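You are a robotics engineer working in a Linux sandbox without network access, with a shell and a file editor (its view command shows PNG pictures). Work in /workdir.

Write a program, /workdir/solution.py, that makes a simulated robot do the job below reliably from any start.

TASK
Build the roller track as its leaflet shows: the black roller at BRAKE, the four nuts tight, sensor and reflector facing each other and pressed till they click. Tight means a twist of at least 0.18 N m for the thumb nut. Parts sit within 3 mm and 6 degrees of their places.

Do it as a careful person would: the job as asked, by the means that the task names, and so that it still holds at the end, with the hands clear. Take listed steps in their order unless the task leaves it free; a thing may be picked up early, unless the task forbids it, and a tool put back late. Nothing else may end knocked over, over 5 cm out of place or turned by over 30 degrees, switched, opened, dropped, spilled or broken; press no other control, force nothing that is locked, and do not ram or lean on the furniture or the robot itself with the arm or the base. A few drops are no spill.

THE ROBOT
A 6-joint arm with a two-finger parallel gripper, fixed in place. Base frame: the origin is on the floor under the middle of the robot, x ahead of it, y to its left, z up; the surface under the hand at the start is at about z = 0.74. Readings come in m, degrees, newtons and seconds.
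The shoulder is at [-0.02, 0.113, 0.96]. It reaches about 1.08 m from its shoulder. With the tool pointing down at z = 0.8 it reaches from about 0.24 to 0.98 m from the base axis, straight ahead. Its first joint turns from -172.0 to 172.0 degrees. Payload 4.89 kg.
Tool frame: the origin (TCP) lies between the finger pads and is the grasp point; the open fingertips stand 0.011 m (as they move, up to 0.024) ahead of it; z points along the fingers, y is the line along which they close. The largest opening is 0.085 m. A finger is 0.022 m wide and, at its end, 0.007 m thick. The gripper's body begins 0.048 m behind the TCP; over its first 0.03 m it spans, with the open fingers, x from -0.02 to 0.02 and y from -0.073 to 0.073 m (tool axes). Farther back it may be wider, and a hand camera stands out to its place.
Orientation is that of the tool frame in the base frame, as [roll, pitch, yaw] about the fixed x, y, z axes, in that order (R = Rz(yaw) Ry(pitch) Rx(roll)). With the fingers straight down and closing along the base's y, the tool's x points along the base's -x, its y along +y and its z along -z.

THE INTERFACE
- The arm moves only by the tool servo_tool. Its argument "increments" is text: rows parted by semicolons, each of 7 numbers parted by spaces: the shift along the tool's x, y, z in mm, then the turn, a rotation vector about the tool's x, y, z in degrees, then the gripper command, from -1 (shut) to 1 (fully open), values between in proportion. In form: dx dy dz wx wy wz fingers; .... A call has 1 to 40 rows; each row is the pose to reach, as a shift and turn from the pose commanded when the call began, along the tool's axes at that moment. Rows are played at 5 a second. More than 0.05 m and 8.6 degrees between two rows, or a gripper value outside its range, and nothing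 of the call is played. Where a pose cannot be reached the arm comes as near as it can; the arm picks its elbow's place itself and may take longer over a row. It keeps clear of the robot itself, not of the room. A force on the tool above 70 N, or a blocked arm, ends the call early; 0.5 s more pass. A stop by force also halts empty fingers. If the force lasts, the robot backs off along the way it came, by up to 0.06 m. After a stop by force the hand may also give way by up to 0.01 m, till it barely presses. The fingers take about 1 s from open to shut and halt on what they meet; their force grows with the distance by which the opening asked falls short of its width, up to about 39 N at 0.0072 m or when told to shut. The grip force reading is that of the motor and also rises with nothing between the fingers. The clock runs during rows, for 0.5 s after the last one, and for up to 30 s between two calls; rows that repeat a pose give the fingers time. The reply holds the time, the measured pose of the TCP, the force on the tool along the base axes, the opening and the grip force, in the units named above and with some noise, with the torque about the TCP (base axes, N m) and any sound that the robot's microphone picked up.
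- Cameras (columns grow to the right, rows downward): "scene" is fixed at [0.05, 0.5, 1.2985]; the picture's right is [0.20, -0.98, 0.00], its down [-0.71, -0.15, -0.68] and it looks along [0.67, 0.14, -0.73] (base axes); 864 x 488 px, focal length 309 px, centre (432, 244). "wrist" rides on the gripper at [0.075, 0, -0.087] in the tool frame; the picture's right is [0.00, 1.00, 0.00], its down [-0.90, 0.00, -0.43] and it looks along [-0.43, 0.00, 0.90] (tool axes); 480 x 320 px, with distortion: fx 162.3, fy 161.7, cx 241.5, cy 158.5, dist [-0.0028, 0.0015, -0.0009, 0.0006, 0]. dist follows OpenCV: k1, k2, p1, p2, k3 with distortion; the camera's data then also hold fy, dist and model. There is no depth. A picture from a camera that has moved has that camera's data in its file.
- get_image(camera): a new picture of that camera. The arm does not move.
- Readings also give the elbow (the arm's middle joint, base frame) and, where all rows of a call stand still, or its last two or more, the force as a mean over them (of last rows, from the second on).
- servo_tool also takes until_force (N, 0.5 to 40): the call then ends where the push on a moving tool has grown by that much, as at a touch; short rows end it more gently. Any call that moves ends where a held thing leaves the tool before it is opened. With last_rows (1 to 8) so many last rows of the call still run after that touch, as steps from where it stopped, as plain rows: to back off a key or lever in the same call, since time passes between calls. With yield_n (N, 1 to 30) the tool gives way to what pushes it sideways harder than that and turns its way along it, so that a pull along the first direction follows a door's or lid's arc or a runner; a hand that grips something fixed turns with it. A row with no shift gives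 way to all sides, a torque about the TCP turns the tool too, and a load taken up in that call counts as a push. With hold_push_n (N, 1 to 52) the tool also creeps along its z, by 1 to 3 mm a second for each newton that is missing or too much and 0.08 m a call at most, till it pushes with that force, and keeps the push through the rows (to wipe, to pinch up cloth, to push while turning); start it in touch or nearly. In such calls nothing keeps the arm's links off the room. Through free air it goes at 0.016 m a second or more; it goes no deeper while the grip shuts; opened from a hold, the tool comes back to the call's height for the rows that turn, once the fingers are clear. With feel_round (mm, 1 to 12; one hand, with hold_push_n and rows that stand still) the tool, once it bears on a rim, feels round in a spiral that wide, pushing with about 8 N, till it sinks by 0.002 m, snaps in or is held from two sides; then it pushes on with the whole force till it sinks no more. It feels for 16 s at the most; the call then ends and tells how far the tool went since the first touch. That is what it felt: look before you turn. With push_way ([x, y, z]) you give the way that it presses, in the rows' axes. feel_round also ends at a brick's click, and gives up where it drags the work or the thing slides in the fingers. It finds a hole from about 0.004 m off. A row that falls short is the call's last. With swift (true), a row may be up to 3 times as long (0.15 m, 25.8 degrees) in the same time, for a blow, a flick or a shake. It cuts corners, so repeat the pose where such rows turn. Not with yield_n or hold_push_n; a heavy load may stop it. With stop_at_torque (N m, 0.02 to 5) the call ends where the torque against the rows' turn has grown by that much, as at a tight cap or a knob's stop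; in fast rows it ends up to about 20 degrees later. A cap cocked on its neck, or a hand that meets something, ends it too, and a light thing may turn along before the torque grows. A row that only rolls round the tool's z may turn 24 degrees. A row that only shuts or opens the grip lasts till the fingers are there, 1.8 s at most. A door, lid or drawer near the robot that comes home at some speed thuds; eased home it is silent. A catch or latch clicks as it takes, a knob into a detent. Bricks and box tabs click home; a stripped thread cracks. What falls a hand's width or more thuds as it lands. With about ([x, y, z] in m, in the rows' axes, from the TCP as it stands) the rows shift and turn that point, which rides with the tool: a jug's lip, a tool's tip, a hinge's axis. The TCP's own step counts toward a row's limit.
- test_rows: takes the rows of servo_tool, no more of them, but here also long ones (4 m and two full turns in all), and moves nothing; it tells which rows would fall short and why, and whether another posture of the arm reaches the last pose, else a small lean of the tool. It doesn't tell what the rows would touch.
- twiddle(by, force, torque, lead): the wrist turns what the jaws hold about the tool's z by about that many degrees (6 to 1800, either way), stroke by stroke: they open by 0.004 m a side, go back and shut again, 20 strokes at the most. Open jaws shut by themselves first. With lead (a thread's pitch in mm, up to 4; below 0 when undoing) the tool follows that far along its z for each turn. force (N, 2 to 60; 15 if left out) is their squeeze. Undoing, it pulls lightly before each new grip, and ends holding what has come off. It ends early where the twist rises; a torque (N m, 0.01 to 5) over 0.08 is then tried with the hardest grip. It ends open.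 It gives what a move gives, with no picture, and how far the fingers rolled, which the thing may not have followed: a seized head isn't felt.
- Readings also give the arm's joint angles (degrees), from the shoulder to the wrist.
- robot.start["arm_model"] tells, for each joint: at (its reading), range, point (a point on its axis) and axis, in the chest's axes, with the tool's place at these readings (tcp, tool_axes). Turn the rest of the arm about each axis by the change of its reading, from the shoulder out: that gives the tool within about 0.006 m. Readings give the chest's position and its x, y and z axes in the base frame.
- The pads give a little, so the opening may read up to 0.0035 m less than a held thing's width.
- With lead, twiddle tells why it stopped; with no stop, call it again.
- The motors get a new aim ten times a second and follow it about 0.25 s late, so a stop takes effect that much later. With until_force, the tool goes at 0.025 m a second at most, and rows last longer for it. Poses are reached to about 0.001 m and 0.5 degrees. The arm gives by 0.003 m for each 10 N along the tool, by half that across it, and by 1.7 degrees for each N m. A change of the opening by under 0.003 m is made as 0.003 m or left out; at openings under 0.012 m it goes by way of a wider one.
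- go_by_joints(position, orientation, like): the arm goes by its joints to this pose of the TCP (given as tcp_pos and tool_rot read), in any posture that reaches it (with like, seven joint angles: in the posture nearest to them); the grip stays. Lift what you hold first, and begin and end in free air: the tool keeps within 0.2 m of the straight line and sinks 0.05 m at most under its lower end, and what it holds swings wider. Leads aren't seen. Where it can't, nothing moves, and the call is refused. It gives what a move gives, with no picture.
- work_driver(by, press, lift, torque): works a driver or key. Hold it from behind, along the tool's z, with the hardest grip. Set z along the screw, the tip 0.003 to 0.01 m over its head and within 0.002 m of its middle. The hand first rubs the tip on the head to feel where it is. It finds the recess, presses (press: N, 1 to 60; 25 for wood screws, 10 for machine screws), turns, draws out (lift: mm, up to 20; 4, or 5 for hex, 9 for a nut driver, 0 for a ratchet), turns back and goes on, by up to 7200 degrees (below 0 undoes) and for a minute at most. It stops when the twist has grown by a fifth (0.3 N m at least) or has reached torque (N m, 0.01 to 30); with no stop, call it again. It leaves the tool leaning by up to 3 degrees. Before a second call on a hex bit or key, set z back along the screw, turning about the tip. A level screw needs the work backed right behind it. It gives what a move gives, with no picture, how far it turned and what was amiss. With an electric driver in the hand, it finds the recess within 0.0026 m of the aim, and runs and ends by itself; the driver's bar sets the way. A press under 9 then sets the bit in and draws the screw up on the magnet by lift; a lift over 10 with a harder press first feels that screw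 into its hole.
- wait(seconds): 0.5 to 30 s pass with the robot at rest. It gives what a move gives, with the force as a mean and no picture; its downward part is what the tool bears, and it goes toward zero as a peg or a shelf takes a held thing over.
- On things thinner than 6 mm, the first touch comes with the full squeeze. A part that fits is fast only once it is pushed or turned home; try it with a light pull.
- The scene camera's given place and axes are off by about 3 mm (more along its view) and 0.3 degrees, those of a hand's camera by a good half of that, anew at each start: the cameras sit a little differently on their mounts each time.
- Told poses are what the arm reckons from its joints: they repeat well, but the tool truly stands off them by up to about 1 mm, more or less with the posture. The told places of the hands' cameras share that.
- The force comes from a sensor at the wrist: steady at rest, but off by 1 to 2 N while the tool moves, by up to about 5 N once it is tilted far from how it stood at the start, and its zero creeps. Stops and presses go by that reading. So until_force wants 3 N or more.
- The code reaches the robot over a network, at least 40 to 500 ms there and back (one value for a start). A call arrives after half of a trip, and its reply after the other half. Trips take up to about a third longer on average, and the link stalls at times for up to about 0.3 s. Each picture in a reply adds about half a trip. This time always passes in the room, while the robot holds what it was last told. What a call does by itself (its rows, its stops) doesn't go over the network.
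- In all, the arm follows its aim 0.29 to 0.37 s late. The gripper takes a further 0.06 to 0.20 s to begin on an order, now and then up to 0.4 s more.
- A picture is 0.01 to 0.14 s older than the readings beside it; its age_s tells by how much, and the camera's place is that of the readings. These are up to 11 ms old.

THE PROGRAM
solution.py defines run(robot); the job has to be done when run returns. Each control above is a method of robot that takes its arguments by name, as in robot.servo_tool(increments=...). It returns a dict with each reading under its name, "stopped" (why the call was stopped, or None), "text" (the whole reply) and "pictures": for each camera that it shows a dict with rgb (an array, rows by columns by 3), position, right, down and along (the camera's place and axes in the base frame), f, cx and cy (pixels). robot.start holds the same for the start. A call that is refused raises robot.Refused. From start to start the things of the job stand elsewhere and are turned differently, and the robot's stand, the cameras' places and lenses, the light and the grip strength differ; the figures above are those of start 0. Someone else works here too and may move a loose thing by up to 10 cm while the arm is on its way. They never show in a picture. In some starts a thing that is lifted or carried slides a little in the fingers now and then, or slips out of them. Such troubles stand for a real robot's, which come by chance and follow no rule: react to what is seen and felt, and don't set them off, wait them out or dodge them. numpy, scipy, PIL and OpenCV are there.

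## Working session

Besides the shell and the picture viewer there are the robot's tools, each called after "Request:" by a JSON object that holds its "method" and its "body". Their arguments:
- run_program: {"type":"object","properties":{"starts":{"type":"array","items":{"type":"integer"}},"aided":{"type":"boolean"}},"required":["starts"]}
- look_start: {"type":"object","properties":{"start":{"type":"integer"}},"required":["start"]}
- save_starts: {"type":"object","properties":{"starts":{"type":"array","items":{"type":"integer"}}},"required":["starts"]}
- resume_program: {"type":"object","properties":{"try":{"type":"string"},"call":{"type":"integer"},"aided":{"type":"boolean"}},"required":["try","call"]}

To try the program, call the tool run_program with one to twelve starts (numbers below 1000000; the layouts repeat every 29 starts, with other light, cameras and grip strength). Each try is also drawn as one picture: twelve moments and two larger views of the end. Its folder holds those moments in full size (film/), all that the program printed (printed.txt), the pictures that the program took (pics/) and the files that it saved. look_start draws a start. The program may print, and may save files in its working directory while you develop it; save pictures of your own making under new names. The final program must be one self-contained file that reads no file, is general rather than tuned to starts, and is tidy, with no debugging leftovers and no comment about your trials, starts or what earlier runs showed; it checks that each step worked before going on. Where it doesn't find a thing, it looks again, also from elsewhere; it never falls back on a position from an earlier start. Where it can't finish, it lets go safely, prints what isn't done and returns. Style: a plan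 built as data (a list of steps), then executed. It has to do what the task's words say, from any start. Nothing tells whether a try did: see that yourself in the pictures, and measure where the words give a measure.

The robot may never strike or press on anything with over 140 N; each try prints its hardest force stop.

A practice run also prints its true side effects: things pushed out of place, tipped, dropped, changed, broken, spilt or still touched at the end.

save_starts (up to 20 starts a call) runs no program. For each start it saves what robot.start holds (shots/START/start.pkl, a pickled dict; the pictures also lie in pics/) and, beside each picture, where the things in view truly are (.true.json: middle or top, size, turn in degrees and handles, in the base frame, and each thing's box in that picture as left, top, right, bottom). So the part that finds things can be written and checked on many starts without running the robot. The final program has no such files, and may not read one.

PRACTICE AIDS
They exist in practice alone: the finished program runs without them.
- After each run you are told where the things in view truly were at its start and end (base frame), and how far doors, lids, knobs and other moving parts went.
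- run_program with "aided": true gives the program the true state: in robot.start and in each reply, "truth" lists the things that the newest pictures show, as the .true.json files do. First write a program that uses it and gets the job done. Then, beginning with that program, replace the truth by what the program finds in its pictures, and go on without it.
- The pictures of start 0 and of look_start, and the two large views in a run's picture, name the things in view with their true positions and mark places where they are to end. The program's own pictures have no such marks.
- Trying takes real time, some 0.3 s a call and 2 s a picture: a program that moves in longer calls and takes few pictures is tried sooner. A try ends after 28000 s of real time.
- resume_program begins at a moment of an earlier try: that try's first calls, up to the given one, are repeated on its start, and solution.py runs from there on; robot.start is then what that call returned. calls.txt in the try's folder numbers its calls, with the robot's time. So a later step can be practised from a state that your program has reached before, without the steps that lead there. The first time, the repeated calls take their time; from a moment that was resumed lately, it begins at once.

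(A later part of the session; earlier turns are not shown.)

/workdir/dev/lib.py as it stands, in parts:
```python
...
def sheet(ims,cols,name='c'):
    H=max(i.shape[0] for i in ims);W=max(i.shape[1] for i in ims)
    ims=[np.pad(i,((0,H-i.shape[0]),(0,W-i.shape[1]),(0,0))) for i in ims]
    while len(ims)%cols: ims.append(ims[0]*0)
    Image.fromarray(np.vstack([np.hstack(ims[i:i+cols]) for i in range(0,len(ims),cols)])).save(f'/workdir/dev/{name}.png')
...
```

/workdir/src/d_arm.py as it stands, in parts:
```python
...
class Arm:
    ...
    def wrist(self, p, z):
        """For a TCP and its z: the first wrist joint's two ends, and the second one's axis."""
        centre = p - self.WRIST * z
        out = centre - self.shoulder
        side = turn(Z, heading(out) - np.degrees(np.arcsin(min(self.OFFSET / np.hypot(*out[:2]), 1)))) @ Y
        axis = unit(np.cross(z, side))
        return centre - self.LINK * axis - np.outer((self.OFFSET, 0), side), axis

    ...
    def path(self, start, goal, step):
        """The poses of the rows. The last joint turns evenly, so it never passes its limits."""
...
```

```bash
cd /workdir; cat src/e_bench.py; sed -n 1,290p src/f_job.py
```

```text
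# ---------------------------------------------------------------------------------------------
# What stands where
# ---------------------------------------------------------------------------------------------

class Bench:
    """The frame, the parts on and round it, and the part in the hand, as last seen."""

    def __init__(self, arm):
        self.arm, self.mount, self.table = arm, Pose(), TABLE_HEIGHT
        self.camera = arm.pose.inv * View(arm.robot.start["pictures"]["wrist"]).told
        self.frame = None
        self.front = None       # the frame's first pose, with its y pointing away from the robot
        self.loose, self.fixtures = [], []
        self.mounted = {}       # seat: pose in the frame's axes
        self.held = None        # its pose is in the tool's axes
        self.grasp = None       # how it was meant to be held

    def picture(self):
        view = View(self.arm.robot.get_image(camera="wrist")["pictures"]["wrist"], self.mount)
        view.tool = view.told * self.camera.inv
        view.mask_hand(view.tool, self.arm.width, 7 if self.front is None else 3)
        return view

    def facing(self, target, azimuth, distance, tilt=0):
        """The tool's pose that has the target in the middle of the picture."""
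        R = down(azimuth) @ turn(Y, tilt)
        return Pose(target - R @ self.camera(distance * Z), R)

    def toward_robot(self):
        return heading(-self.front.R[:, 1])

    def on_frame(self, but=None):
        return [Thing(seat.kind, self.frame * pose) for seat, pose in self.mounted.items() if seat is not but]

    def in_hand(self, view):
        return [Thing(self.held.kind, view.tool * self.held.pose)] if self.held else []

    def cradled(self, thing):
        return thing.kind in ROLLERS and thing.pose.p[2] > self.table + 15 + CRADLE_HEIGHT / 2

    def cradle_under(self, thing):
        """The slot that a roller lies in, unless one is known there already."""
        known = any(other.kind is CRADLE and np.linalg.norm(other.pose.p - thing.pose.p) < 45
                    for other in self.fixtures)
        return [Thing(CRADLE, thing.pose)] if self.cradled(thing) and not known else []

    def obstacles(self, but=None):
        things = [Thing(TRACK, self.frame)] + self.on_frame() + self.loose + self.fixtures
        return [thing for thing in things if thing is not but] + (self.cradle_under(but) if but else [])

    def clearance(self, tool, opening, obstacles):
        """How near the hand and the wrist come to an obstacle; the fingertips may all but touch the table."""
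        hand, joint = hand_shape(round(opening)), self.arm.wrist(tool.p, tool.R[:, 2])[0]
        if tool(hand.skeleton)[:, 2].min() < self.table + 1.8:
            return 0.0
        least = joint[:, 2].min() - self.table - 65
        for thing in obstacles:
            shape = thing.kind.shape
            least = min(least, shape.gap(thing.pose, hand, tool), shape.distance(thing.pose.inv(joint)) - 65)
        return least

    def measure_frame(self, view):
        """Follows the frame, which can slide; tells whether it was found."""
        close_fitting = [Thing(seat.kind, pose) for seat, pose in self.mounted.items() if seat.kind not in ROLLERS]
        others = [thing for thing in self.on_frame() if thing.kind in ROLLERS] + self.in_hand(view)
        guesses = [self.frame * Pose((x, y, 0)) for x, y in product((0, -4, 4), repeat=2)]
        pose, agreement = best_fit(view, TRACK, guesses, (5, 5, 0.1, 0.02, 0.02, 0.5), 0.7,
                                   others=others, attached=close_fitting)
        if agreement > 0.52:
            self.frame = Pose([*pose.p[:2], self.table], turn(Z, heading(pose.R[:, 0])))
        self.agreement = agreement  #D
        return agreement > 0.52

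    def shows(self, view, seat, place):
        """Whether the picture has the seat's part at this place in the frame's axes."""
        kind, place = seat.kind, self.frame * place
        others = [Thing(TRACK, self.frame)] + self.on_frame(but=seat)
        pose, agreement, _ = fit([view], kind.shape, place, (2, 2, 2, 1, 1, 1), place, others=others)
        off = np.abs(((place + -Z).inv * pose).six)     # it can sit too high, but not too low
        log("  shows", round(agreement, 2), round(colour_share(view, kind, pose), 2), fmt((place.inv * pose).six))  #D
        allowed = (3, 3, 1 + seat.entry / 4.5, 4, 4, 4)
        return agreement > 0.5 and colour_share(view, kind, pose) > 0.5 and np.all(off < allowed)

    def measure_held(self, view):
        """Measures how the part sits in the fingers, where it can slide and tip; tells whether it was found."""
        kind, pads = self.held.kind, view.tool * Pose(15 * Z)
        slips = sorted(product(range(-25, 26, 5), (0, -9, 9, -18, 18)), key=lambda s: abs(s[0]) + abs(s[1]) / 2)
        slips = slips[:1] if kind is NUT else slips     # a nut can be turned only between the pads' middles
        guesses = [(view.tool * self.grasp.tool.inv).moved((x, 0, 0, 0, tip, 0), pads) for x, tip in slips]
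        # Of a part held aslant for turning over, only the cross edges show.
        clarity, directions = (kind.clarity, 1.6) if self.grasp in kind.grasps else (0.75 * kind.clarity, 0.9)
        pose, agreement = best_fit(view, kind, guesses, kind.play, clarity, about=pads, directions=directions)
        self.held.pose = view.tool.inv * pose
        self.share, self.fitted = colour_share(view, kind, pose), agreement  #D
        if kind is NUT and self.grasp in kind.grasps and not top_shows(view, pose):
            return False
        if kind.faces and self.grasp in kind.grasps:
            meant, *flipped = [evidence(view, kind, pose * Pose(R=turn(axis, 180))) for axis in (0 * Z, X, Y, Z)]
            if meant < max(flipped):
                return False
        return agreement > clarity - 0.27

    def follow(self, thing, view, covering, whole):
        """Measures a loose part anew, or forgets it if it is gone. A distant view counts for less."""
        kind, distance = thing.kind, np.linalg.norm(thing.pose.p - view.eye.p)
        others = covering + [other for other in self.loose
                             if other is not thing and np.linalg.norm(other.pose.p - thing.pose.p) < 90]
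        size = np.ptp(kind.shape.corners[0], axis=0)
        slides = sorted(range(-36, 37, 6), key=abs)
        guesses = [thing.pose * Pose(s * (size == size.max())) for s in slides if abs(s) < 0.13 * size.max()]
        if kind in ROLLERS and distance < 220 and abs(thing.pose.inv(view.eye.p)[0]) < 30:
            # From right over a roller it shows whether it lies in its cradle or on the table.
            sight, rise = thing.pose.p - view.eye.p, -CRADLE_HEIGHT if self.cradled(thing) else CRADLE_HEIGHT
            guesses += [guess + sight * rise / sight[2] for guess in guesses]
        pose, agreement = best_fit(view, kind, guesses, ON_TABLE, 0.9, others)
        near = distance < 220 or distance / whole < 1.3 * thing.seen_from
        if colour_share(view, kind, pose, others) < 0.25 or (near and agreement < 0.45):
            self.loose.remove(thing)
        elif near:
            thing.pose, thing.seen_from, thing.score = pose, distance / whole, agreement

    def observe(self):
        """Takes a picture and brings what is known of the loose parts up to date."""
        view = self.picture()
        covering = [Thing(TRACK, self.frame)] + self.on_frame() + self.in_hand(view)
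        hidden = view.cover([thing.pose(c) for thing in covering for c in thing.kind.shape.corners], 2)
        for thing in list(self.loose):
            whole = visible(view, view.free & ~hidden, thing.kind, thing.pose)
            if whole > 0.5 and angle(thing.pose.p - view.eye.p, -Z) < 55:
                self.follow(thing, view, covering, whole)
        for kind in KINDS:
            hidden |= view.cover([thing.pose(c) for thing in self.loose for c in thing.kind.shape.corners], 2)
            self.loose += [thing for thing in detect(view, kind, self.table, hidden) if self.plausible(thing)]
        return view

    def plausible(self, thing):
        """Whether a find lies at arm's length, before the leaflet, and where nothing else does."""
        x, y, _ = self.front.inv(thing.pose.p)
        return (np.hypot(*(thing.pose.p - self.arm.shoulder)[:2]) < 1150 and y < (130 if abs(x) < 215 else 260)
                and all(np.linalg.norm(thing.pose.p - other.pose.p) > 14 for other in self.loose))


# ---------------------------------------------------------------------------------------------
# Building
# ---------------------------------------------------------------------------------------------

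RETRIES = 5


@dataclass(eq=False)
class Seat:
    kind: Kind
    pose: Pose          # in the frame's axes
    entry: float        # how far above its seat the part first meets the frame
    catch: float = 0.0  # how far above its seat it rests till it is fastened


class Builder:
    HOVER = 70

    def __init__(self, robot):
        self.arm = Arm(robot)
        self.bench = Bench(self.arm)
        self.outlooks = cycle((swing, y, distance) for swing in (0, 45, -45)
                              for y, distance in ((-70, 420), (-250, 340), (50, 340)))
        self.taken_at = None    # the tool's pose where it took the held part
        self.begun = None       # the seat for which a part was last taken
        self.awkward = []       # places where a part couldn't be got at
        self.balked = []        # the tool's poses at grasps that came to nothing

    # Getting about

    def travel(self, goal):
        """Up, across and down. Wide turns are made away from the leaflet."""
        arm, bench = self.arm, self.bench
        change = np.linalg.norm((arm.pose.inv * goal).six.reshape(2, 3), axis=1)
        stops = []
        if np.hypot(*(goal.p - arm.pose.p)[:2]) > 25 or change[1] > 20:
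            hang = FINGERTIP + (0 if bench.held is None else 22)
            stops = [pose + max(bench.table + 118 + hang - pose.p[2], 0) * Z for pose in (arm.pose, goal)]
            if change[1] > 35:
                stops[1:1] = [pose + bench.front.R[:, 1] * min(-40 - bench.front.inv(pose.p)[1], 0) for pose in stops]
        arm.move(*stops, goal)

    def look_at(self, target, distance, azimuth=None, tilt=0):
        """Goes where the target shows in the middle of the picture, as far as the arm reaches."""
        azimuth = heading(self.arm.shoulder - target) if azimuth is None else azimuth
        pose = self.arm.drawn_in(self.bench.facing(target, azimuth, distance, tilt))
        while self.bench.clearance(pose, self.arm.opening, self.bench.obstacles()) < 20:
            pose = self.arm.drawn_in(pose + 15 * Z)
        self.travel(pose)

    # The frame

    def find_frame(self):
        arm, bench = self.arm, self.bench
        foot, ahead = np.r_[arm.shoulder[:2], bench.table], heading(arm.pose.p - arm.shoulder)
        for swing in (0, 40, 0, -40, -80, -20, 30, 80):
            target = foot + turn(Z, ahead + swing) @ (720, 0, 0)
            for _ in range(2):
                arm.move(bench.facing(target, heading(foot - target), 520, 8))
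                view = bench.picture()
                guess = frame_guess(view, bench.table)
                if guess is None:
                    break
                target = guess.p
            else:
                parts = [Thing(seat.kind, place) for seat, place in bench.mounted.items()]
                fits = [fit([view], FRAME, guess * half, ON_TABLE, reaches=(5, 4, 3, 3, 2, 2), attached=parts)
                        for half in spins(Z, (0, 180))]
                pose, agreement, _ = max(fits, key=lambda found: found[1])
                if agreement > 0.65:
                    bench.frame = pose
                    if bench.front is None:
                        bench.front = pose * Pose(R=turn(Z, 0 if pose.R[:, 1] @ (pose.p - foot) > 0 else 180))
                        bench.fixtures.append(Thing(LEAFLET, bench.front))
                    return
        raise Trouble("the frame isn't to be seen")

    def calibrate(self):
        """Looks at the frame from several sides, which shows how the camera sits on the hand."""
        bench, views = self.bench, []
        for swing, distance, tilt in ((0, 400, 20), (-85, 250, 0), (-35, 230, -15), (35, 240, 22), (85, 250, 0)):
            self.look_at(bench.front((0, -15, 45)), distance, bench.toward_robot() + swing, tilt)
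            views.append(bench.picture())
            views[-1].mask_hand(views[-1].tool, self.arm.width, 8)
        pose, agreement, mount = fit(views, FRAME, bench.frame, (9, 9, 0.2, 0.04, 0.04, 3), mount=bench.mount,
                                     reaches=(6, 5, 4, 3, 2, 2, 1.5, 1.5))
        if agreement < 0.7:
            raise Trouble("the pictures of the frame don't agree")
        bench.mount, bench.table = mount, pose.p[2]
        bench.frame = Pose(pose.p, turn(Z, heading(pose.R[:, 0])))

    def survey(self):
        """Looks over the table, each time from elsewhere."""
        swing, y, distance = next(self.outlooks)
        for x in (-330, 0, 330):
            self.look_at(self.bench.front((x, y, 0)), distance, self.bench.toward_robot() + swing, 10)
            self.bench.observe()

    def take_stock(self):
        """The first survey, at which the rollers still lie in their cradles."""
        self.survey()
        for thing in self.bench.loose:
            thing.sure = thing.kind in ROLLERS

    def draw_frame_near(self):
        """Slides the frame toward the robot if a stud or peg is out of the upright hand's reach."""
        arm, bench = self.arm, self.bench
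        inward = unit((arm.shoulder - bench.frame.p) * (1, 1, 0))
        farthest = [(x, y, STUD_TOP + 45) for x, y in STUDS] + [(PEG_X, y, PEG_TOP + 60) for y in (-PEG_Y, PEG_Y)]
        excess = max(arm.posture(Pose(p, down(0)))[0] for p in bench.frame(farthest)) - arm.STRETCH
        if excess < -6:
            return
        bar = Pose(bench.frame((0, 0, 33)), down(bench.toward_robot()))
        arm.opening = 45
        self.travel(bar + 90 * Z)
        if arm.touch(bar, step=5):
            raise Trouble("the hand met something over the frame's middle bar")
        arm.fingers(0)
        if abs(arm.width - 21) > 4:
            raise Trouble("the fingers missed the frame's middle bar")
        arm.through(arm.pose + min(excess + 14, 47) * inward, step=3)
        bench.frame = bench.frame + (arm.pose.p - bar.p) * (1, 1, 0)
        self.let_go(45)
        self.look_at(bench.frame((0, 0, 45)), 260)
        if not bench.measure_frame(bench.picture()):
            raise Trouble("the frame isn't where it was drawn")

    # Finding a part

    def setbacks(self, thing):
        return sum(np.linalg.norm(thing.pose.p - place) < 20 for place in self.awkward)

    def effort(self, thing):
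        """Near and clear finds go first. Before them go a stray roller, which may lie in the others' way,
        and one that takes a leaning hand and so a roomy slot."""
        stray = thing.kind in ROLLERS and not thing.sure
        remote = thing.kind is BLUE_ROLLER and self.arm.posture(Pose(thing.pose.p, down(0)))[0] > self.arm.STRETCH + 35
        distance = 0 if remote else np.linalg.norm(thing.pose.p - self.bench.frame.p)
        return 1000 * self.setbacks(thing) - 700 * stray + distance - 400 * thing.score

    def look_anew(self, thing):
        """Forgets what lies round a part that can't be got at, and looks there again."""
        bench = self.bench
        self.awkward.append(thing.pose.p)
        self.look_at(thing.pose.p, 210, bench.toward_robot() + 35 * (len(self.awkward) % 3 - 1))
        for known in (bench.loose, bench.fixtures):
            known[:] = [other for other in known
                        if other.kind is LEAFLET or np.linalg.norm(other.pose.p - thing.pose.p) > 80]
        bench.observe()

    def find(self, kind):
        """A loose part of this kind, seen from near by."""
        bench = self.bench
        for _ in range(7):
            known = [thing for thing in bench.loose if thing.kind is kind]
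            if not known:
                self.survey()
                continue
            thing = min(known, key=self.effort)
            if not thing.sure and kind in ROLLERS:
                self.locate(thing)
            elif not thing.sure and len(kind.rests) > 1:
                self.study(thing)
            if thing in bench.loose:
                return thing
        raise Trouble(f"no {kind.name} is to be seen")

    def locate(self, roller):
        """Measures a stray roller from several sides; it may lie on top of something."""
        bench, views = self.bench, []
        self.arm.opening = 85
        for swing in (0, 55, -55):
            self.look_at(roller.pose.p, 230, bench.toward_robot() + swing)
            views.append(bench.picture() if views else bench.observe())
            if roller not in bench.loose:
                return
        others = [thing for thing in bench.loose if 0 < np.linalg.norm(thing.pose.p - roller.pose.p) < 120]
        roller.pose, roller.score = perch(views, roller, others + [Thing(TRACK, bench.frame)])
        roller.seen_from, roller.sure = 150, True
        if roller.score < 0.4 or roller.pose.p[2] < bench.table + 12:
            bench.loose.remove(roller)

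    def study(self, thing):
        """Looks at a part from several sides till it is clear how it lies."""
        arm, bench, views, spots = self.arm, self.bench, [], []
        lengthwise = heading(thing.pose.R[:, 2 if abs(thing.pose.R[2, 2]) < 0.5 else 0])
        outward = heading(thing.pose.p - arm.shoulder)
        sides = [lengthwise + swing for swing in (35, 215, -35, 145) if abs(wrap(lengthwise + swing - outward)) > 32]
        arm.opening = 70
        if thing.seen_from > 260:
            bench.loose.remove(thing)
        for azimuth in sides:
            self.look_at(thing.pose.p, 185, azimuth, -18)
            views.append(bench.observe())
            if thing not in bench.loose:
                return
            spots.append([*thing.pose.p[:2], bench.table])
            if len(views) > 1:
                best, second = attitudes(views, thing, np.mean(spots, 0))
                if best.score > second.score + 35:
                    break
        thing.pose, thing.sure = best.pose, True

    def stations(self, kind):
        """The ways in which a part can lie on a patch of bare table before the frame."""
        bench = self.bench
        self.look_at(bench.front((0, -200, 0)), 380, bench.toward_robot(), 15)
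        view = bench.observe()
        spots = bench.front([(x, y, 0) for x, y in product(range(-260, 261, 20), range(-300, -130, 20))])

        def merit(spot):
            room = min(thing.kind.shape.distance(thing.pose.inv([spot + 20 * Z])) for thing in bench.obstacles())
            return 600 * bareness(view, spot) + room - 0.1 * np.linalg.norm(spot - bench.front((0, -220, 0)))

        spot = np.r_[max(spots, key=merit)[:2], bench.table]
        return [Pose(spot, turn(Z, yaw)) * rest for rest in kind.rests for yaw in range(0, 360, 30)]

    def slide_clear(self, thing):
        """Slides a hemmed-in part to where it has more room, under the shut fingertips."""
        arm, bench, shape = self.arm, self.bench, thing.kind.shape
        self.look_at(thing.pose.p, 260, bench.toward_robot())
        view, obstacles = bench.observe(), bench.obstacles(but=thing)

        def room(shift):
            return min(shape.gap(thing.pose + shift, other.kind.shape, other.pose) for other in obstacles)

        shifts = [turn(Z, way) @ (length, 0, 0) for way, length in product(range(0, 360, 30), (20, 35, 50))]
        if thing.kind in ROLLERS:       # lengthwise only, or it would roll away
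            shifts = [length * unit(thing.pose.R[:, 1] * (1, 1, 0)) for length in (-95, -50, 50, 95)]
        shifts = [shift for shift in shifts if min(room(shift / 2), room(shift)) > min(room(0) - 2, 3)]
        if thing not in bench.loose or not shifts:
            return
        foot = np.r_[thing.pose.p[:2], bench.table]
        shift = max(shifts, key=lambda s: min(room(s), 50) + 80 * bareness(view, foot + s))
        top = np.r_[thing.pose.p[:2], thing.pose(shape.skeleton)[:, 2].max() + FINGERTIP]
        costs = {tool: max(self.hold_cost(tool + s, 0, obstacles) for s in (0, shift))
                 for tool in [Pose(top, down(azimuth)) for azimuth in range(0, 360, 15)]}
        tool = min(costs, key=costs.get)
        if costs[tool] < np.inf:
            self.touch_top(thing, tool)
            arm.through(arm.pose + shift, step=2.5, hold_push_n=8)
            arm.move(arm.pose + 10 * Z, arm.pose + self.HOVER * Z, step=10)

    def roll_over(self, rail):
        """Rolls a rail off its side: the shut fingertips press just inside its edge and draw outward."""
        arm, bench, costs = self.arm, self.bench, {}
        obstacles = bench.obstacles(but=rail)
        for half, x, azimuth in product(spins(Z, (0, 180)), (0, -40, 40), (90, -90)):
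            way = [rail.pose * half * Pose((x, y, z + FINGERTIP), down(azimuth)) for y, z in ((15.8, 8), (29, 5))]
            costs[tuple(way)] = max(self.hold_cost(tool, 0, obstacles) for tool in way) + abs(x) / 4
        start, end = min(costs, key=costs.get)
        if costs[start, end] == np.inf:
            self.slide_clear(rail)
        else:
            self.touch_top(rail, start)
            arm.play([arm.pose + -2.2 * Z] * 3)
            arm.through(arm.pose + (end.p - start.p) * (1, 1, 0.2), step=1)
            arm.move(arm.pose + 10 * Z, arm.pose + self.HOVER * Z, step=10)
        bench.loose = [thing for thing in bench.loose if thing is not rail]
        self.look_at(rail.pose.p, 300, bench.toward_robot())
        bench.observe()

    def touch_top(self, thing, tool):
        """Sets the shut fingertips on a part's top."""
        self.arm.opening = 0
        self.travel(tool + 40 * Z)
        if self.arm.touch(tool + 8 * Z, step=4) or not self.arm.touch(tool + -5 * Z, force=4, step=1):
            self.balked.append(tool)
            raise Trouble(f"the fingertips don't find the top of the {thing.kind.name}")

    # Choosing grasps

    def hold_cost(self, tool, opening, obstacles):
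        """How tight and awkward it is to come and go with the tool in this pose."""
        poses = [tool * Pose(-back * Z) for back in (0, 22, self.HOVER)]
        tips = [(0, y, FINGERTIP) for y in (-20, 20)]
        balks = sum(np.linalg.norm(tool(tips) - pose(tips), axis=1).max() < 8 for pose in self.balked)
        if balks > 1 or not self.arm.reaches(tool + 15 * Z, *poses[:2]):
            return np.inf
        room = min(self.bench.clearance(pose, opening, obstacles) for pose in poses)
        stretch, roll = self.arm.posture(tool + 15 * Z)
        cost = 60 * (balks + (stretch > self.arm.STRETCH - 5)) + 4 * max(4 - room, 0) + abs(roll - 20) / 30
        return np.inf if room < 0.5 else cost

    def route(self, thing, seat, stations=()):
        """The cheapest way to the seat, as (pose, grasp) for each taking and each putting. If no
        grasp fits both ends, the part is put down at stations on the way."""
        kind, obstacles = thing.kind, self.bench.obstacles(but=thing)
        seats = [self.bench.frame * seat.pose * symmetry for symmetry in kind.symmetries]
        grasps = kind.grasps + (kind.turning if stations else [])
```

```bash
cd /workdir; sed -n 290,600p src/f_job.py; cat src/z_debug.py
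```

```text
        grasps = kind.grasps + (kind.turning if stations else [])
        queue, done, order = [], set(), count()

        def offer(cost, chain, poses, grasps):
            for pose, grasp in product(poses, grasps):
                lean = angle(pose.R @ grasp.tool.R[:, 2], -Z)
                if lean < 58:
                    total = cost + grasp.cost + lean * lean / 150
                    heappush(queue, (total, next(order), False, chain + [(pose, grasp)]))

        offer(0, [], [thing.pose * symmetry for symmetry in kind.symmetries], grasps)
        while queue:
            cost, _, checked, chain = heappop(queue)
            (pose, grasp), holding = chain[-1], len(chain) % 2
            state = id(grasp if holding else pose)
            if state in done or cost == np.inf:
                continue
            if not checked:
                opening = min(grasp.width + (RELEASE if pose in seats else 2 * kind.margin), 85)
                cost += self.hold_cost(pose * grasp.tool, opening, obstacles)
                heappush(queue, (cost, next(order), True, chain))
                continue
            done.add(state)
            if pose in seats:
                return chain
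            if holding:
                offer(cost, chain, seats if grasp in kind.grasps else [], [grasp])
                offer(cost + 40, chain, stations, [grasp])
            else:
                offer(cost, chain, [pose], grasps)
        return None

    # Taking and putting

    def take(self, thing, pose, grasp):
        """Picks the part up, if it is still there; tells whether it was."""
        arm, bench, name = self.arm, self.bench, thing.kind.name
        relative = thing.pose.inv * pose * grasp.tool
        arm.opening = min(grasp.width + 2 * thing.kind.margin, 85)
        for _ in range(3):
            aim = thing.pose * relative
            self.travel(aim * Pose(-self.HOVER * Z))
            view = bench.observe()
            if thing not in bench.loose:
                self.balked.append(aim)
                return False
            if np.abs((aim.inv * thing.pose * relative).six).max() < 6:
                break
        if thing.kind is RAIL and not hole_shows(view, thing.pose):
            self.roll_over(thing)
            return False
        aim = thing.pose * relative
        if not arm.reaches(aim):
            return False
        arm.move(aim * Pose(-45 * Z), step=10)
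        if arm.touch(aim * Pose(-12 * Z), step=4) or arm.touch(aim):
            self.awkward.append(thing.pose.p)
            self.balked.append(aim)
            raise Trouble(f"the fingers met something at the {name}")
        arm.fingers(0)
        bench.loose.remove(thing)
        if not -7 < arm.width - grasp.width < 3:
            self.balked.append(aim)
            arm.fingers(max(grasp.width, arm.width) + 2 * thing.kind.margin)
            raise Trouble(f"the fingers missed the {name}")
        bench.held, bench.grasp, self.taken_at = Thing(thing.kind, grasp.tool.inv), grasp, aim
        bench.fixtures += bench.cradle_under(thing)
        arm.move(aim + 20 * Z, aim * Pose(-30 * Z) + 20 * Z, step=8)
        self.look_in_hand()
        return True

    def look_in_hand(self):
        bench = self.bench
        view = bench.picture()
        if not bench.measure_held(view):
            raise Trouble(f"the {bench.held.kind.name} sits badly in the fingers")
        return view

    def hover(self, place, height):
        """Brings the held part over a place in the frame's axes, and returns the tool's pose there."""
        bench = self.bench
        for _ in range(4):
            aim = bench.frame * place * bench.held.pose.inv
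            self.travel(aim + height * Z)
            if not bench.measure_frame(self.look_in_hand()):
                raise Trouble("the frame isn't where it was")
            better = bench.frame * place * bench.held.pose.inv
            if not self.arm.reaches(better + -8 * Z):
                raise Trouble(f"the {bench.held.kind.name} has slid too far in the fingers")
            if np.abs((aim.inv * better).six).max() < 2.5:
                break
        return better

    def let_go(self, opening):
        arm = self.arm
        arm.fingers(opening)
        self.bench.held = None
        arm.move(arm.pose * Pose(-25 * Z), arm.pose * Pose(-self.HOVER * Z), step=10)

    def put_down(self, pose):
        """Sets the held part down on the table."""
        arm, bench, kind = self.arm, self.bench, self.bench.held.kind
        self.travel(pose * bench.held.pose.inv + 25 * Z)
        self.look_in_hand()
        aim = pose * bench.held.pose.inv
        arm.move(aim + 12 * Z, step=5)
        arm.touch(aim + -8 * Z, force=4, step=1)
        self.let_go(arm.width + 2 * kind.margin)
        bench.loose.append(Thing(kind, pose, score=2.0, seen_from=250))     # so that it is the next one taken

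    def insert(self, seat, place):
        """Lowers the held part into its seat. Where it sticks, it is lifted and measured anew."""
        arm = self.arm
        for attempt in range(3):
            aim = self.hover(place, seat.entry + 16)
            rest = aim.p[2] + seat.catch
            for height in (9, 5.5, 3):
                arm.move(aim + (seat.entry + height) * Z, step=3)
            arm.sink(aim + (seat.catch - 2.5) * Z)
            stuck_at = np.inf
            while rest + 3 < arm.pose.p[2] < stuck_at - 3 and (attempt or seat.kind not in ROLLERS):
                stuck_at = arm.pose.p[2]
                arm.feel_round()
                arm.sink(arm.pose + (rest - 2.5 - arm.pose.p[2]) * Z)
            if arm.pose.p[2] < rest + 3:
                return
            arm.move(arm.pose + (aim.p[2] + seat.entry + 16 - arm.pose.p[2]) * Z, step=3)
        raise Trouble(f"the {seat.kind.name} doesn't go home")

    # The steps of the leaflet

    def check(self, seat, lift=0.0, glance=True):
        """Whether the part is in its seat, or so far above it. A glance needs no move."""
        bench, place = self.bench, seat.pose + lift * Z
        bench.mounted[seat] = place
        for swing in (None, 0, 60) if glance else (0, 60):
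            if swing is not None:
                self.arm.opening = 85
                self.look_at(bench.frame(place.p), 210, bench.toward_robot() + swing)
            view = bench.picture()
            if bench.measure_frame(view) and bench.shows(view, seat, place):
                return True
        del bench.mounted[seat]
        return False

    def fetch(self, seat):
        """Gets a part into the hand, held as its seat needs it. Returns its place in the frame's axes."""
        for _ in range(8):
            thing = self.find(seat.kind)
            chain = self.route(thing, seat) or self.route(thing, seat, self.stations(seat.kind))
            if chain is None:
                if self.setbacks(thing) and not self.bench.cradled(thing):
                    self.slide_clear(thing)
                self.look_anew(thing)
            elif self.take(thing, *chain[0]):
                if len(chain) == 2:
                    return self.bench.frame.inv * chain[1][0]
                self.put_down(chain[1][0])
        raise Trouble(f"the {seat.kind.name} can't be got at")

    def mount(self, seat):
        arm = self.arm
        if self.begun is seat and self.check(seat, seat.catch, glance=False):
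            return
        place = self.fetch(seat)
        self.begun, arm.snapped = seat, False
        self.insert(seat, place)
        if seat.kind is NUT:
            arm.twiddle(420)
        self.let_go(arm.width + RELEASE)
        if not self.check(seat, seat.catch):
            raise Trouble(f"the {seat.kind.name} isn't in its seat")

    def come_down(self, seat, opening, height):
        """Lowers the empty hand over a seat till its fingertips are at this height or touch."""
        arm, bench = self.arm, self.bench
        place = Pose([*seat.pose.p[:2], height + FINGERTIP], bench.frame.R.T @ down(bench.toward_robot()))
        self.travel(bench.frame * place + 50 * Z)
        if not bench.measure_frame(bench.picture()):
            raise Trouble("the frame isn't where it was")
        arm.fingers(opening)
        for above in (24, 18):
            arm.move(bench.frame * place + above * Z, step=8)
        return arm.touch(bench.frame * place, step=1.5)

    def tighten(self, seat):
        arm = self.arm
        if self.come_down(seat, 38, RAIL_TOP + 3.5):
            raise Trouble("the fingers met something at the nut")
        for _ in range(6):
            stopped = arm.twiddle(1800)
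            if stopped:
                break
        self.let_go(44)
        if "torque asked" not in (stopped or ""):
            raise Trouble(stopped or "the nut doesn't get tight")
        if not self.check(seat):
            raise Trouble("the nut is tight, but not down on the rail")

    def press(self, seat):
        """Presses on the part's top with shut fingers, harder and harder till it clicks."""
        arm = self.arm
        if not self.come_down(seat, 0, seat.pose.p[2] + 18):
            raise Trouble(f"the fingers don't find the {seat.kind.name}")
        touched, free, depth = arm.pose, arm.reply["force"][2], 0
        while not arm.snapped and arm.reply["force"][2] - free < 45 and depth < 20:
            arm.play([arm.pose + -shift * Z for shift in (0.7, 1.4, 2, 2)])
            depth += 2
        arm.play([arm.pose + shift * Z for shift in np.linspace(0, depth + 4, 5)])
        arm.move(touched + 8 * Z, step=4)
        self.let_go(40)
        if not arm.snapped:
            raise Trouble(f"the {seat.kind.name} doesn't click")
        if not self.check(seat):
            raise Trouble(f"the {seat.kind.name} isn't down on its bracket")

    def withdraw(self):
        self.arm.opening = 85
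        self.look_at(self.bench.front((0, -60, 45)), 380, self.bench.toward_robot())

    # When something goes wrong

    def back_off(self):
        """Gets the hand clear and empty; a held part goes back to where it lay."""
        arm, bench = self.arm, self.bench
        arm.play([arm.pose])
        if arm.width < 5:
            bench.held = None
        if bench.held:
            arm.move(arm.pose + 50 * Z, step=8)
            self.travel(self.taken_at + 35 * Z)
            arm.touch(self.taken_at, force=4, step=1.5)
            self.let_go(arm.width + 2 * bench.held.kind.margin)
        else:
            self.let_go(max(arm.opening, arm.width + RELEASE))

    def recover(self):
        """Backs off, and looks what has become of the parts and the frame."""
        arm, bench = self.arm, self.bench
        self.back_off()
        if bench.front is None:
            return
        arm.opening = 85
        self.look_at(np.r_[arm.pose.p[:2], bench.table], 330)
        bench.observe()
        self.look_at(bench.frame((0, 0, 45)), 330, bench.toward_robot())
        if not bench.measure_frame(bench.picture()):
            self.find_frame()


def plan():
    """The steps in the leaflet's order: a name, what does it, and at which seat."""
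    steps = [("find the frame", Builder.find_frame), ("calibrate the camera", Builder.calibrate),
             ("find the parts", Builder.take_stock), ("bring the frame within reach", Builder.draw_frame_near)]
    for i, x in enumerate(SLOTS):
        name, kind = (f"blue roller {i}", BLUE_ROLLER) if i else ("black roller at BRAKE", BLACK_ROLLER)
        steps.append((f"lay in the {name}", Builder.mount, Seat(kind, Pose((x, 0, 46.7)), 17)))
    for i, y in enumerate((60, -60), 1):
        steps.append((f"put on guide rail {i}", Builder.mount, Seat(RAIL, Pose((-8, y, 68)), 28)))
    for i, (x, y) in enumerate(STUDS, 1):
        seat = Seat(NUT, Pose((x, y, RAIL_TOP + 7.4)), 12, catch=6)
        steps += [(f"start thumb nut {i}", Builder.mount, seat), (f"tighten thumb nut {i}", Builder.tighten, seat)]
    steps.append(("put on the end stop", Builder.mount, Seat(END_STOP, Pose((PIN_X, 0, 62)), 20)))
    for kind, y, yaw in ((REFLECTOR, PEG_Y, 180), (SENSOR, -PEG_Y, 0)):
        seat = Seat(kind, Pose((PEG_X, y, 82), turn(Z, yaw)), 14, catch=1.3)
        steps.append((f"put on the {kind.name}", Builder.mount, seat))
        steps.append((f"click the {kind.name} home", Builder.press, seat))
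    return steps + [("clear the hand", Builder.withdraw)]


def run(robot):
    builder, steps = Builder(robot), plan()

    def works(name, *actions):
        try:
            for action, *arguments in actions:
                action(builder, *arguments)
        except (Trouble, robot.Refused) as trouble:
            print(f"{name}: {str(trouble).split(';')[0]}")
            return False
        return True

    for i, (name, *action) in enumerate(steps):
        log("==", name)  #D
        if not (works(name, action) or any(works(name, [Builder.recover], action) for _ in range(RETRIES))):
            works("let go", [Builder.back_off])
            print("Not done:", ", ".join(step[0] for step in steps[i:]))
            return
    print("The roller track is built.")


# ---- debug ----
import time, pickle, traceback, functools
np.set_printoptions(precision=2, suppress=True, linewidth=200)
LOG = open("log.txt", "a", buffering=1)
DBG = dict(calls=0, view=None, depth=0)
def log(*a): print(*a, file=LOG)
def fmt(v): return "[" + " ".join(f"{x:.2f}" for x in np.ravel(v)) + "]"
class Spy:
    def __init__(s, r): s.r = r; s.start = r.start; s.Refused = r.Refused
    def __getattr__(s, n):
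        def call(**k):
            DBG["calls"] += 1
            d = getattr(s.r, n)(**k)
            if n != "get_image":
                b = DBG["b"].bench; F = b.frame or Pose()
                extra = [l for l in d["text"].split("\n") if l.split(":")[0] not in ("clock", "tcp_pos", "tool_rot", "force", "ft_torque", "grip_width", "grasp_force", "joint angles", "elbow", "chest position", "chest axes", "mean force") and not l.startswith("joints allow")]
                log(f"   #{DBG['calls']} t{d['clock']:.0f} {n[:5]}", {a: v for a, v in k.items() if a != "increments"} or "", k.get("increments", "").count(";") + 1, "p", fmt(F.inv(1000 * np.array(d["tcp_pos"]))), "F", np.round(F.R.T @ d["force"], 1), "w", round(1000 * d["grip_width"], 1), "|".join(extra).replace("the force on the tool changed by as much as was asked; the commanded pose now lies on the row's line, as far along as the tool got","touch"))
                DBG["t"] = d["clock"]
            else: DBG["truth"] = d.get("truth"); DBG["pic"] = d["pictures"]["wrist"]
            return d
        return call
def flush_view():
    v = DBG["view"]
    if v is None: return
    DBG["view"] = None; b = DBG["b"].bench
    th = ([Thing(TRACK, b.frame)] + b.on_frame() if b.frame else []) + b.loose + b.in_hand(v)
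    pickle.dump(dict(pic=v.pic, truth=v.truth, mount=b.mount.six, table=b.table, tool=v.tool.six, width=v.width, held=b.held is not None, things=[(t.kind.name, t.pose.six) for t in th]), open(f"v{v.n:03d}.pkl", "wb"))
def wrapm(cls, name, after=None, before=None):
    f = getattr(cls, name)
    @functools.wraps(f)
    def g(self, *a, **k):
        if before: before(self, *a, **k)
        t = time.process_time(); r = f(self, *a, **k); DBG["dt"] = time.process_time() - t
        if after: after(self, r, *a, **k)
        return r
    setattr(cls, name, g)
def _pic(b, v): v.n = DBG["calls"]; v.width = b.arm.width; v.pic = DBG['pic']; v.truth = DBG['truth']; DBG["view"] = v; log(f"   #{v.n} picture")
wrapm(Bench, "picture", _pic, lambda b: flush_view())
wrapm(Arm, "play", None, lambda *a, **k: flush_view())
wrapm(Arm, "through", lambda s, r, *g, **k: log("        err", fmt((g[-1].inv * s.pose).six)))
wrapm(Bench, "measure_frame", lambda b, r, v: log("  frame", round(b.agreement, 2), fmt(b.frame.six[[0, 1, 5]])))
wrapm(Bench, "measure_held", lambda b, r, v: log("  held", round(b.fitted, 2), round(b.share, 2), fmt(np.r_[b.held.pose.p - DBG["h"].p, Pose(R=b.held.pose.R @ DBG["h"].R.T).six[3:]])), lambda b, v: DBG.update(h=b.grasp.tool.inv))
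def _obs(b, v):
    desc = lambda t: f"{t.kind.name}{np.round(b.front.inv(t.pose.p)).astype(int)}{t.score:.2f}{tuple(float(x) for x in getattr(t, 'dbg', ()))}"
    log(f"  observe {DBG['dt']:.1f}s", len(b.loose), "new:", *[desc(t) for t in b.loose if t not in DBG["l"]], "gone:", *[desc(t) for t in DBG["l"] if t not in b.loose])
wrapm(Bench, "observe", _obs, lambda b: DBG.update(l=list(b.loose)))
wrapm(Builder, "calibrate", lambda s, r: log(" mount", fmt(s.bench.mount.six), "table", round(s.bench.table, 2), fmt(s.bench.frame.six)))
wrapm(Builder, "route", lambda s, r, thing, *a: log(f" route {DBG['dt']:.1f}s", thing.kind.name, np.round(s.bench.front.inv(thing.pose.p)), r and [(round(angle((p * g.tool).R[:, 2], -Z)), round(s.arm.posture(p * g.tool)[1]), g.cost) for p, g in r]))
for _n in ("mount", "take", "insert", "put_down", "study", "survey", "draw_frame_near", "stations", "look_anew", "slide_clear", "locate", "roll_over", "check", "recover", "tighten", "press", "find_frame"):
    wrapm(Builder, _n, None, lambda s, *a, _n=_n, **k: log(" " + _n, *[x.kind.name for x in a if isinstance(x, Seat)]))
wrapm(Builder, "__init__", lambda s, r, robot: DBG.update(b=s))
_att = attitudes
def attitudes(*a):
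    r = _att(*a); log("  attitudes", [(round(t.score), np.round(t.pose.R[2]).astype(int).tolist()) for t in r[:4]]); return r
_ti = Trouble.__init__
def _tinit(s, *a): _ti(s, *a); log("!! TROUBLE", *a)
Trouble.__init__ = _tinit
HOOK = None
if HOOK: exec(HOOK)
ONLY = None
if ONLY:
    _plan = plan
    def plan(): return [s for s in _plan() if len(s) < 3 or any(o in s[0] for o in ONLY)]
_run = run
def run(robot):
    try: _run(Spy(robot))
    except Exception: log(traceback.format_exc()); print(traceback.format_exc()[-600:])
    flush_view(); log("END", DBG.get("t"), DBG["calls"], time.process_time())
```

```bash
cd /workdir; ls runs/047_start654321 | head; ls runs/047_start654321/film; cat runs/047_start654321/printed.txt; echo; cat runs/047_start4101/printed.txt; ls runs/047_start654321/pics | tail -5; cat dev/lib.py
```

```text
calls.txt
film
film.png
pics
printed.txt
solution.py
00_0s.png
01_45s.png
02_81s.png
03_144s.png
04_204s.png
05_304s.png
06_437s.png
07_705s.png
08_1003s.png
09_1295s.png
10_1519s.png
11_1772s.png
lay in the blue roller 3: stopped in row 6: the held thing left the tool
put on guide rail 1: stopped in row 6: the held thing left the tool
start thumb nut 2: stopped in row 7: the held thing left the tool
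start thumb nut 4: no thumb nut is to be seen
start thumb nut 4: no thumb nut is to be seen
start thumb nut 4: no thumb nut is to be seen
start thumb nut 4: no thumb nut is to be seen
start thumb nut 4: no thumb nut is to be seen
start thumb nut 4: no thumb nut is to be seen
Not done: start thumb nut 4, tighten thumb nut 4, put on the end stop, put on the reflector, click the reflector home, put on the sensor, click the sensor home, clear the hand

lay in the blue roller 2: stopped in row 8: the held thing left the tool
lay in the blue roller 6: no blue roller is to be seen
lay in the blue roller 6: no blue roller is to be seen
lay in the blue roller 6: no blue roller is to be seen
lay in the blue roller 6: no blue roller is to be seen
lay in the blue roller 6: no blue roller is to be seen
lay in the blue roller 6: no blue roller is to be seen
Not done: lay in the blue roller 6, put on guide rail 1, put on guide rail 2, start thumb nut 1, tighten thumb nut 1, start thumb nut 2, tighten thumb nut 2, start thumb nut 3, tighten thumb nut 3, start thumb nut 4, tighten thumb nut 4, put on the end stop, put on the reflector, click the reflector home, put on the sensor, click the sensor home, clear the hand
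664_wrist.png
666_wrist.json
666_wrist.png
668_wrist.json
668_wrist.png
import glob,pickle,json,time,sys,os
os.environ['OPENBLAS_NUM_THREADS']='1'
from PIL import Image
exec(''.join(open(f).read() for f in sorted(glob.glob('/workdir/src/[a-y]_*.py'))))
np.set_printoptions(precision=2,suppress=True,linewidth=170)
def load(f):
    if f.endswith('.png'):
        p=json.load(open(f[:-4]+'.json')); p['rgb']=np.array(Image.open(f).convert('RGB')); return p
    d=pickle.load(open(f,'rb')); return d['pictures']['wrist']
def toolof(d): return Pose(1000*np.array(d['tcp_pos']),Rotation.from_euler('xyz',d['tool_rot'],degrees=True).as_matrix())
_d=pickle.load(open('/workdir/shots/0/start.pkl','rb')); M0=toolof(_d).inv*View(_d['pictures']['wrist']).told
def wv(f,mount=Pose(),w=85,grow=4):
    v=View(load(f),mount); v.tool=v.told*M0.inv; v.mask_hand(v.tool,w,grow); return v
PAL=dict(table=(120,110,60),grey=(110,120,140),white=(255,255,255),dark=(0,0,0),blue=(0,0,255),red=(255,0,0),orange=(255,130,0),yellow=(255,255,0))
def classes(v):
    im=np.full(v.rgb.shape,(200,0,200),np.uint8)
    for k,c in PAL.items(): im[v.colours[k]]=c
    im[~v.free]//=2; im[~v.free,1]+=60
    return im
def draw(v,items,sc=2,im=None):
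    im=cv2.resize(v.rgb.clip(0,255).astype(np.uint8) if im is None else im,None,fx=sc,fy=sc,interpolation=cv2.INTER_CUBIC)
    for shape,pose in items:
        e=pose.inv(v.eye.p); P,_=shape.edges(e); P=P[~shape.hides(e,P)]
        for p in np.rint((v.project(pose(P))+.5)*sc-.5).astype(int):
            if 0<=p[0]<im.shape[1] and 0<=p[1]<im.shape[0]: im[p[1],p[0]]=(0,255,0)
    return im
def sheet(ims,cols,name='c'):
    H=max(i.shape[0] for i in ims);W=max(i.shape[1] for i in ims)
    ims=[np.pad(i,((0,H-i.shape[0]),(0,W-i.shape[1]),(0,0))) for i in ims]
    while len(ims)%cols: ims.append(ims[0]*0)
    Image.fromarray(np.vstack([np.hstack(ims[i:i+cols]) for i in range(0,len(ims),cols)])).save(f'/workdir/dev/{name}.png')
ALL={k.name:k for k in KINDS+[TRACK]}
def rundir(r): return sorted(glob.glob(f'/workdir/runs/{r}'))[-1] if '_' in r else sorted(glob.glob(f'/workdir/runs/*_start{r}'))[-1]
def rv(r,n):
    r=rundir(r); d=pickle.load(open(f'{r}/v{n:03d}.pkl','rb'))
    v=View(d.get('pic') or load(sorted(glob.glob(f'{r}/pics/*wrist.png'))[1+sorted(glob.glob(f'{r}/v*.pkl')).index(f'{r}/v{n:03d}.pkl')]),Pose.of(d['mount'])); v.tool=Pose.of(d['tool']); v.mask_hand(v.tool,d['width'],3)
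    v.things=[Thing(ALL[k],Pose.of(p)) for k,p in d['things']]; v.table=d['table']; v.truth=d.get('truth'); v.held=d['held']; v.width=d['width']; return v
def overlay(v,sc,things=None,im=None):
    things=v.things if things is None else things
    im=cv2.resize(v.rgb.clip(0,255).astype(np.uint8) if im is None else im,None,fx=sc,fy=sc,interpolation=cv2.INTER_CUBIC)
    for t in things:
        e=t.pose.inv(v.eye.p); P,_=t.kind.shape.edges(e); P=t.pose(P[~t.kind.shape.hides(e,P)])
        P=P[v.at(v.free,P)]
        for o in things:
            if o is not t and len(P): P=P[~o.kind.shape.hides(o.pose.inv(v.eye.p),o.pose.inv(P))]
        for p in np.rint((v.project(P)+.5)*sc-.5).astype(int):
            if 0<=p[0]<im.shape[1] and 0<=p[1]<im.shape[0]: im[p[1],p[0]]=(0,255,0) if t.kind is TRACK else (0,255,255)
    return im
```

```bash
cd /workdir/dev; rm -f c.png; cat > fin2.py <<'E'
from lib import *
ims=[]
for a in sys.argv[1:]:
  for r in sorted(glob.glob('/workdir/runs/'+a+'*')):
    fs=sorted(glob.glob(r+'/pics/*wrist.png'))
    im=np.array(Image.open(fs[-1]).convert('RGB'))[0:260,100:380]
    im=cv2.resize(im,None,fx=1.4,fy=1.4,interpolation=cv2.INTER_CUBIC); cv2.putText(im,os.path.basename(r),(4,16),0,.55,(255,0,255),1); ims.append(im)
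sheet(ims,4)
E
python3 fin2.py 047
```

```text
(no output)
```

View /workdir/dev/c.png

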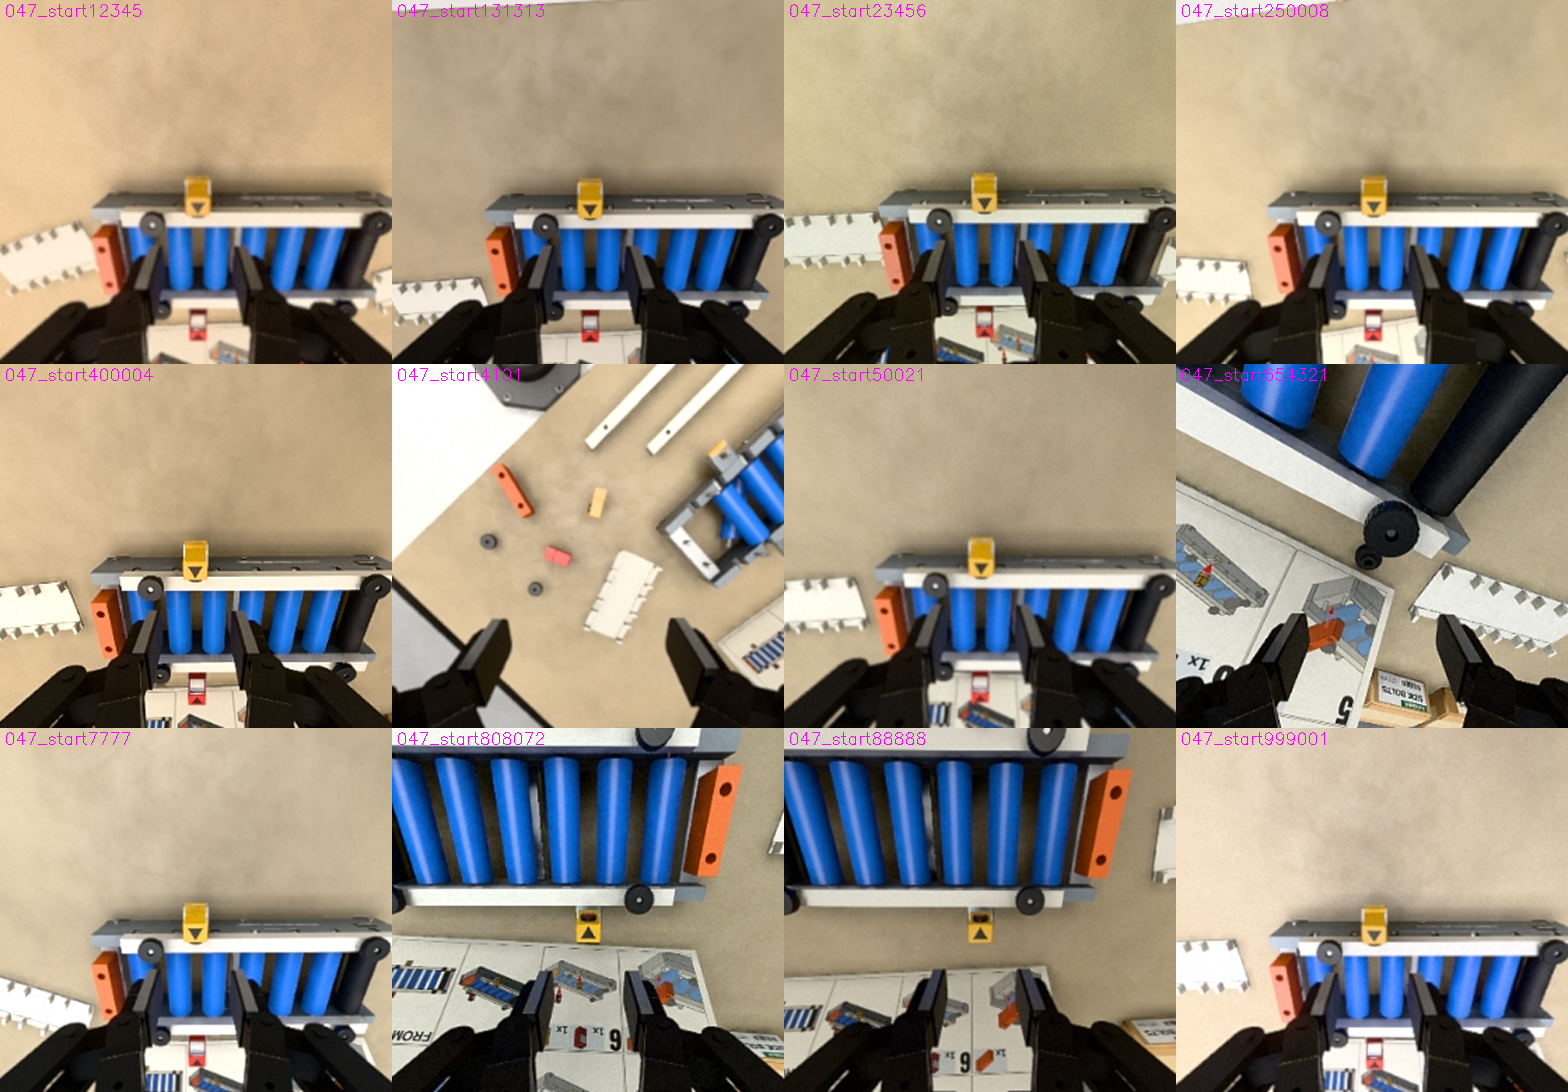

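```bash
cd /workdir/dev; rm -f c.png; cat > fin3.py <<'E'
from lib import *
ims=[]
for r in ('047_start808072','047_start88888'):
    fs=sorted(glob.glob('/workdir/runs/'+r+'/pics/*wrist.png'))
    im=np.array(Image.open(sorted(glob.glob('/workdir/runs/'+r+'/film/*.png'))[-1]).convert('RGB'))
    print(im.shape)
    ims.append(im)
sheet(ims,2)
E
python3 fin3.py; python3 -c "
from PIL import Image
print(Image.open('/workdir/runs/047_start808072/film.png').size)"
```

```text
(400, 640, 3)
(400, 640, 3)
(1280, 1000)
```

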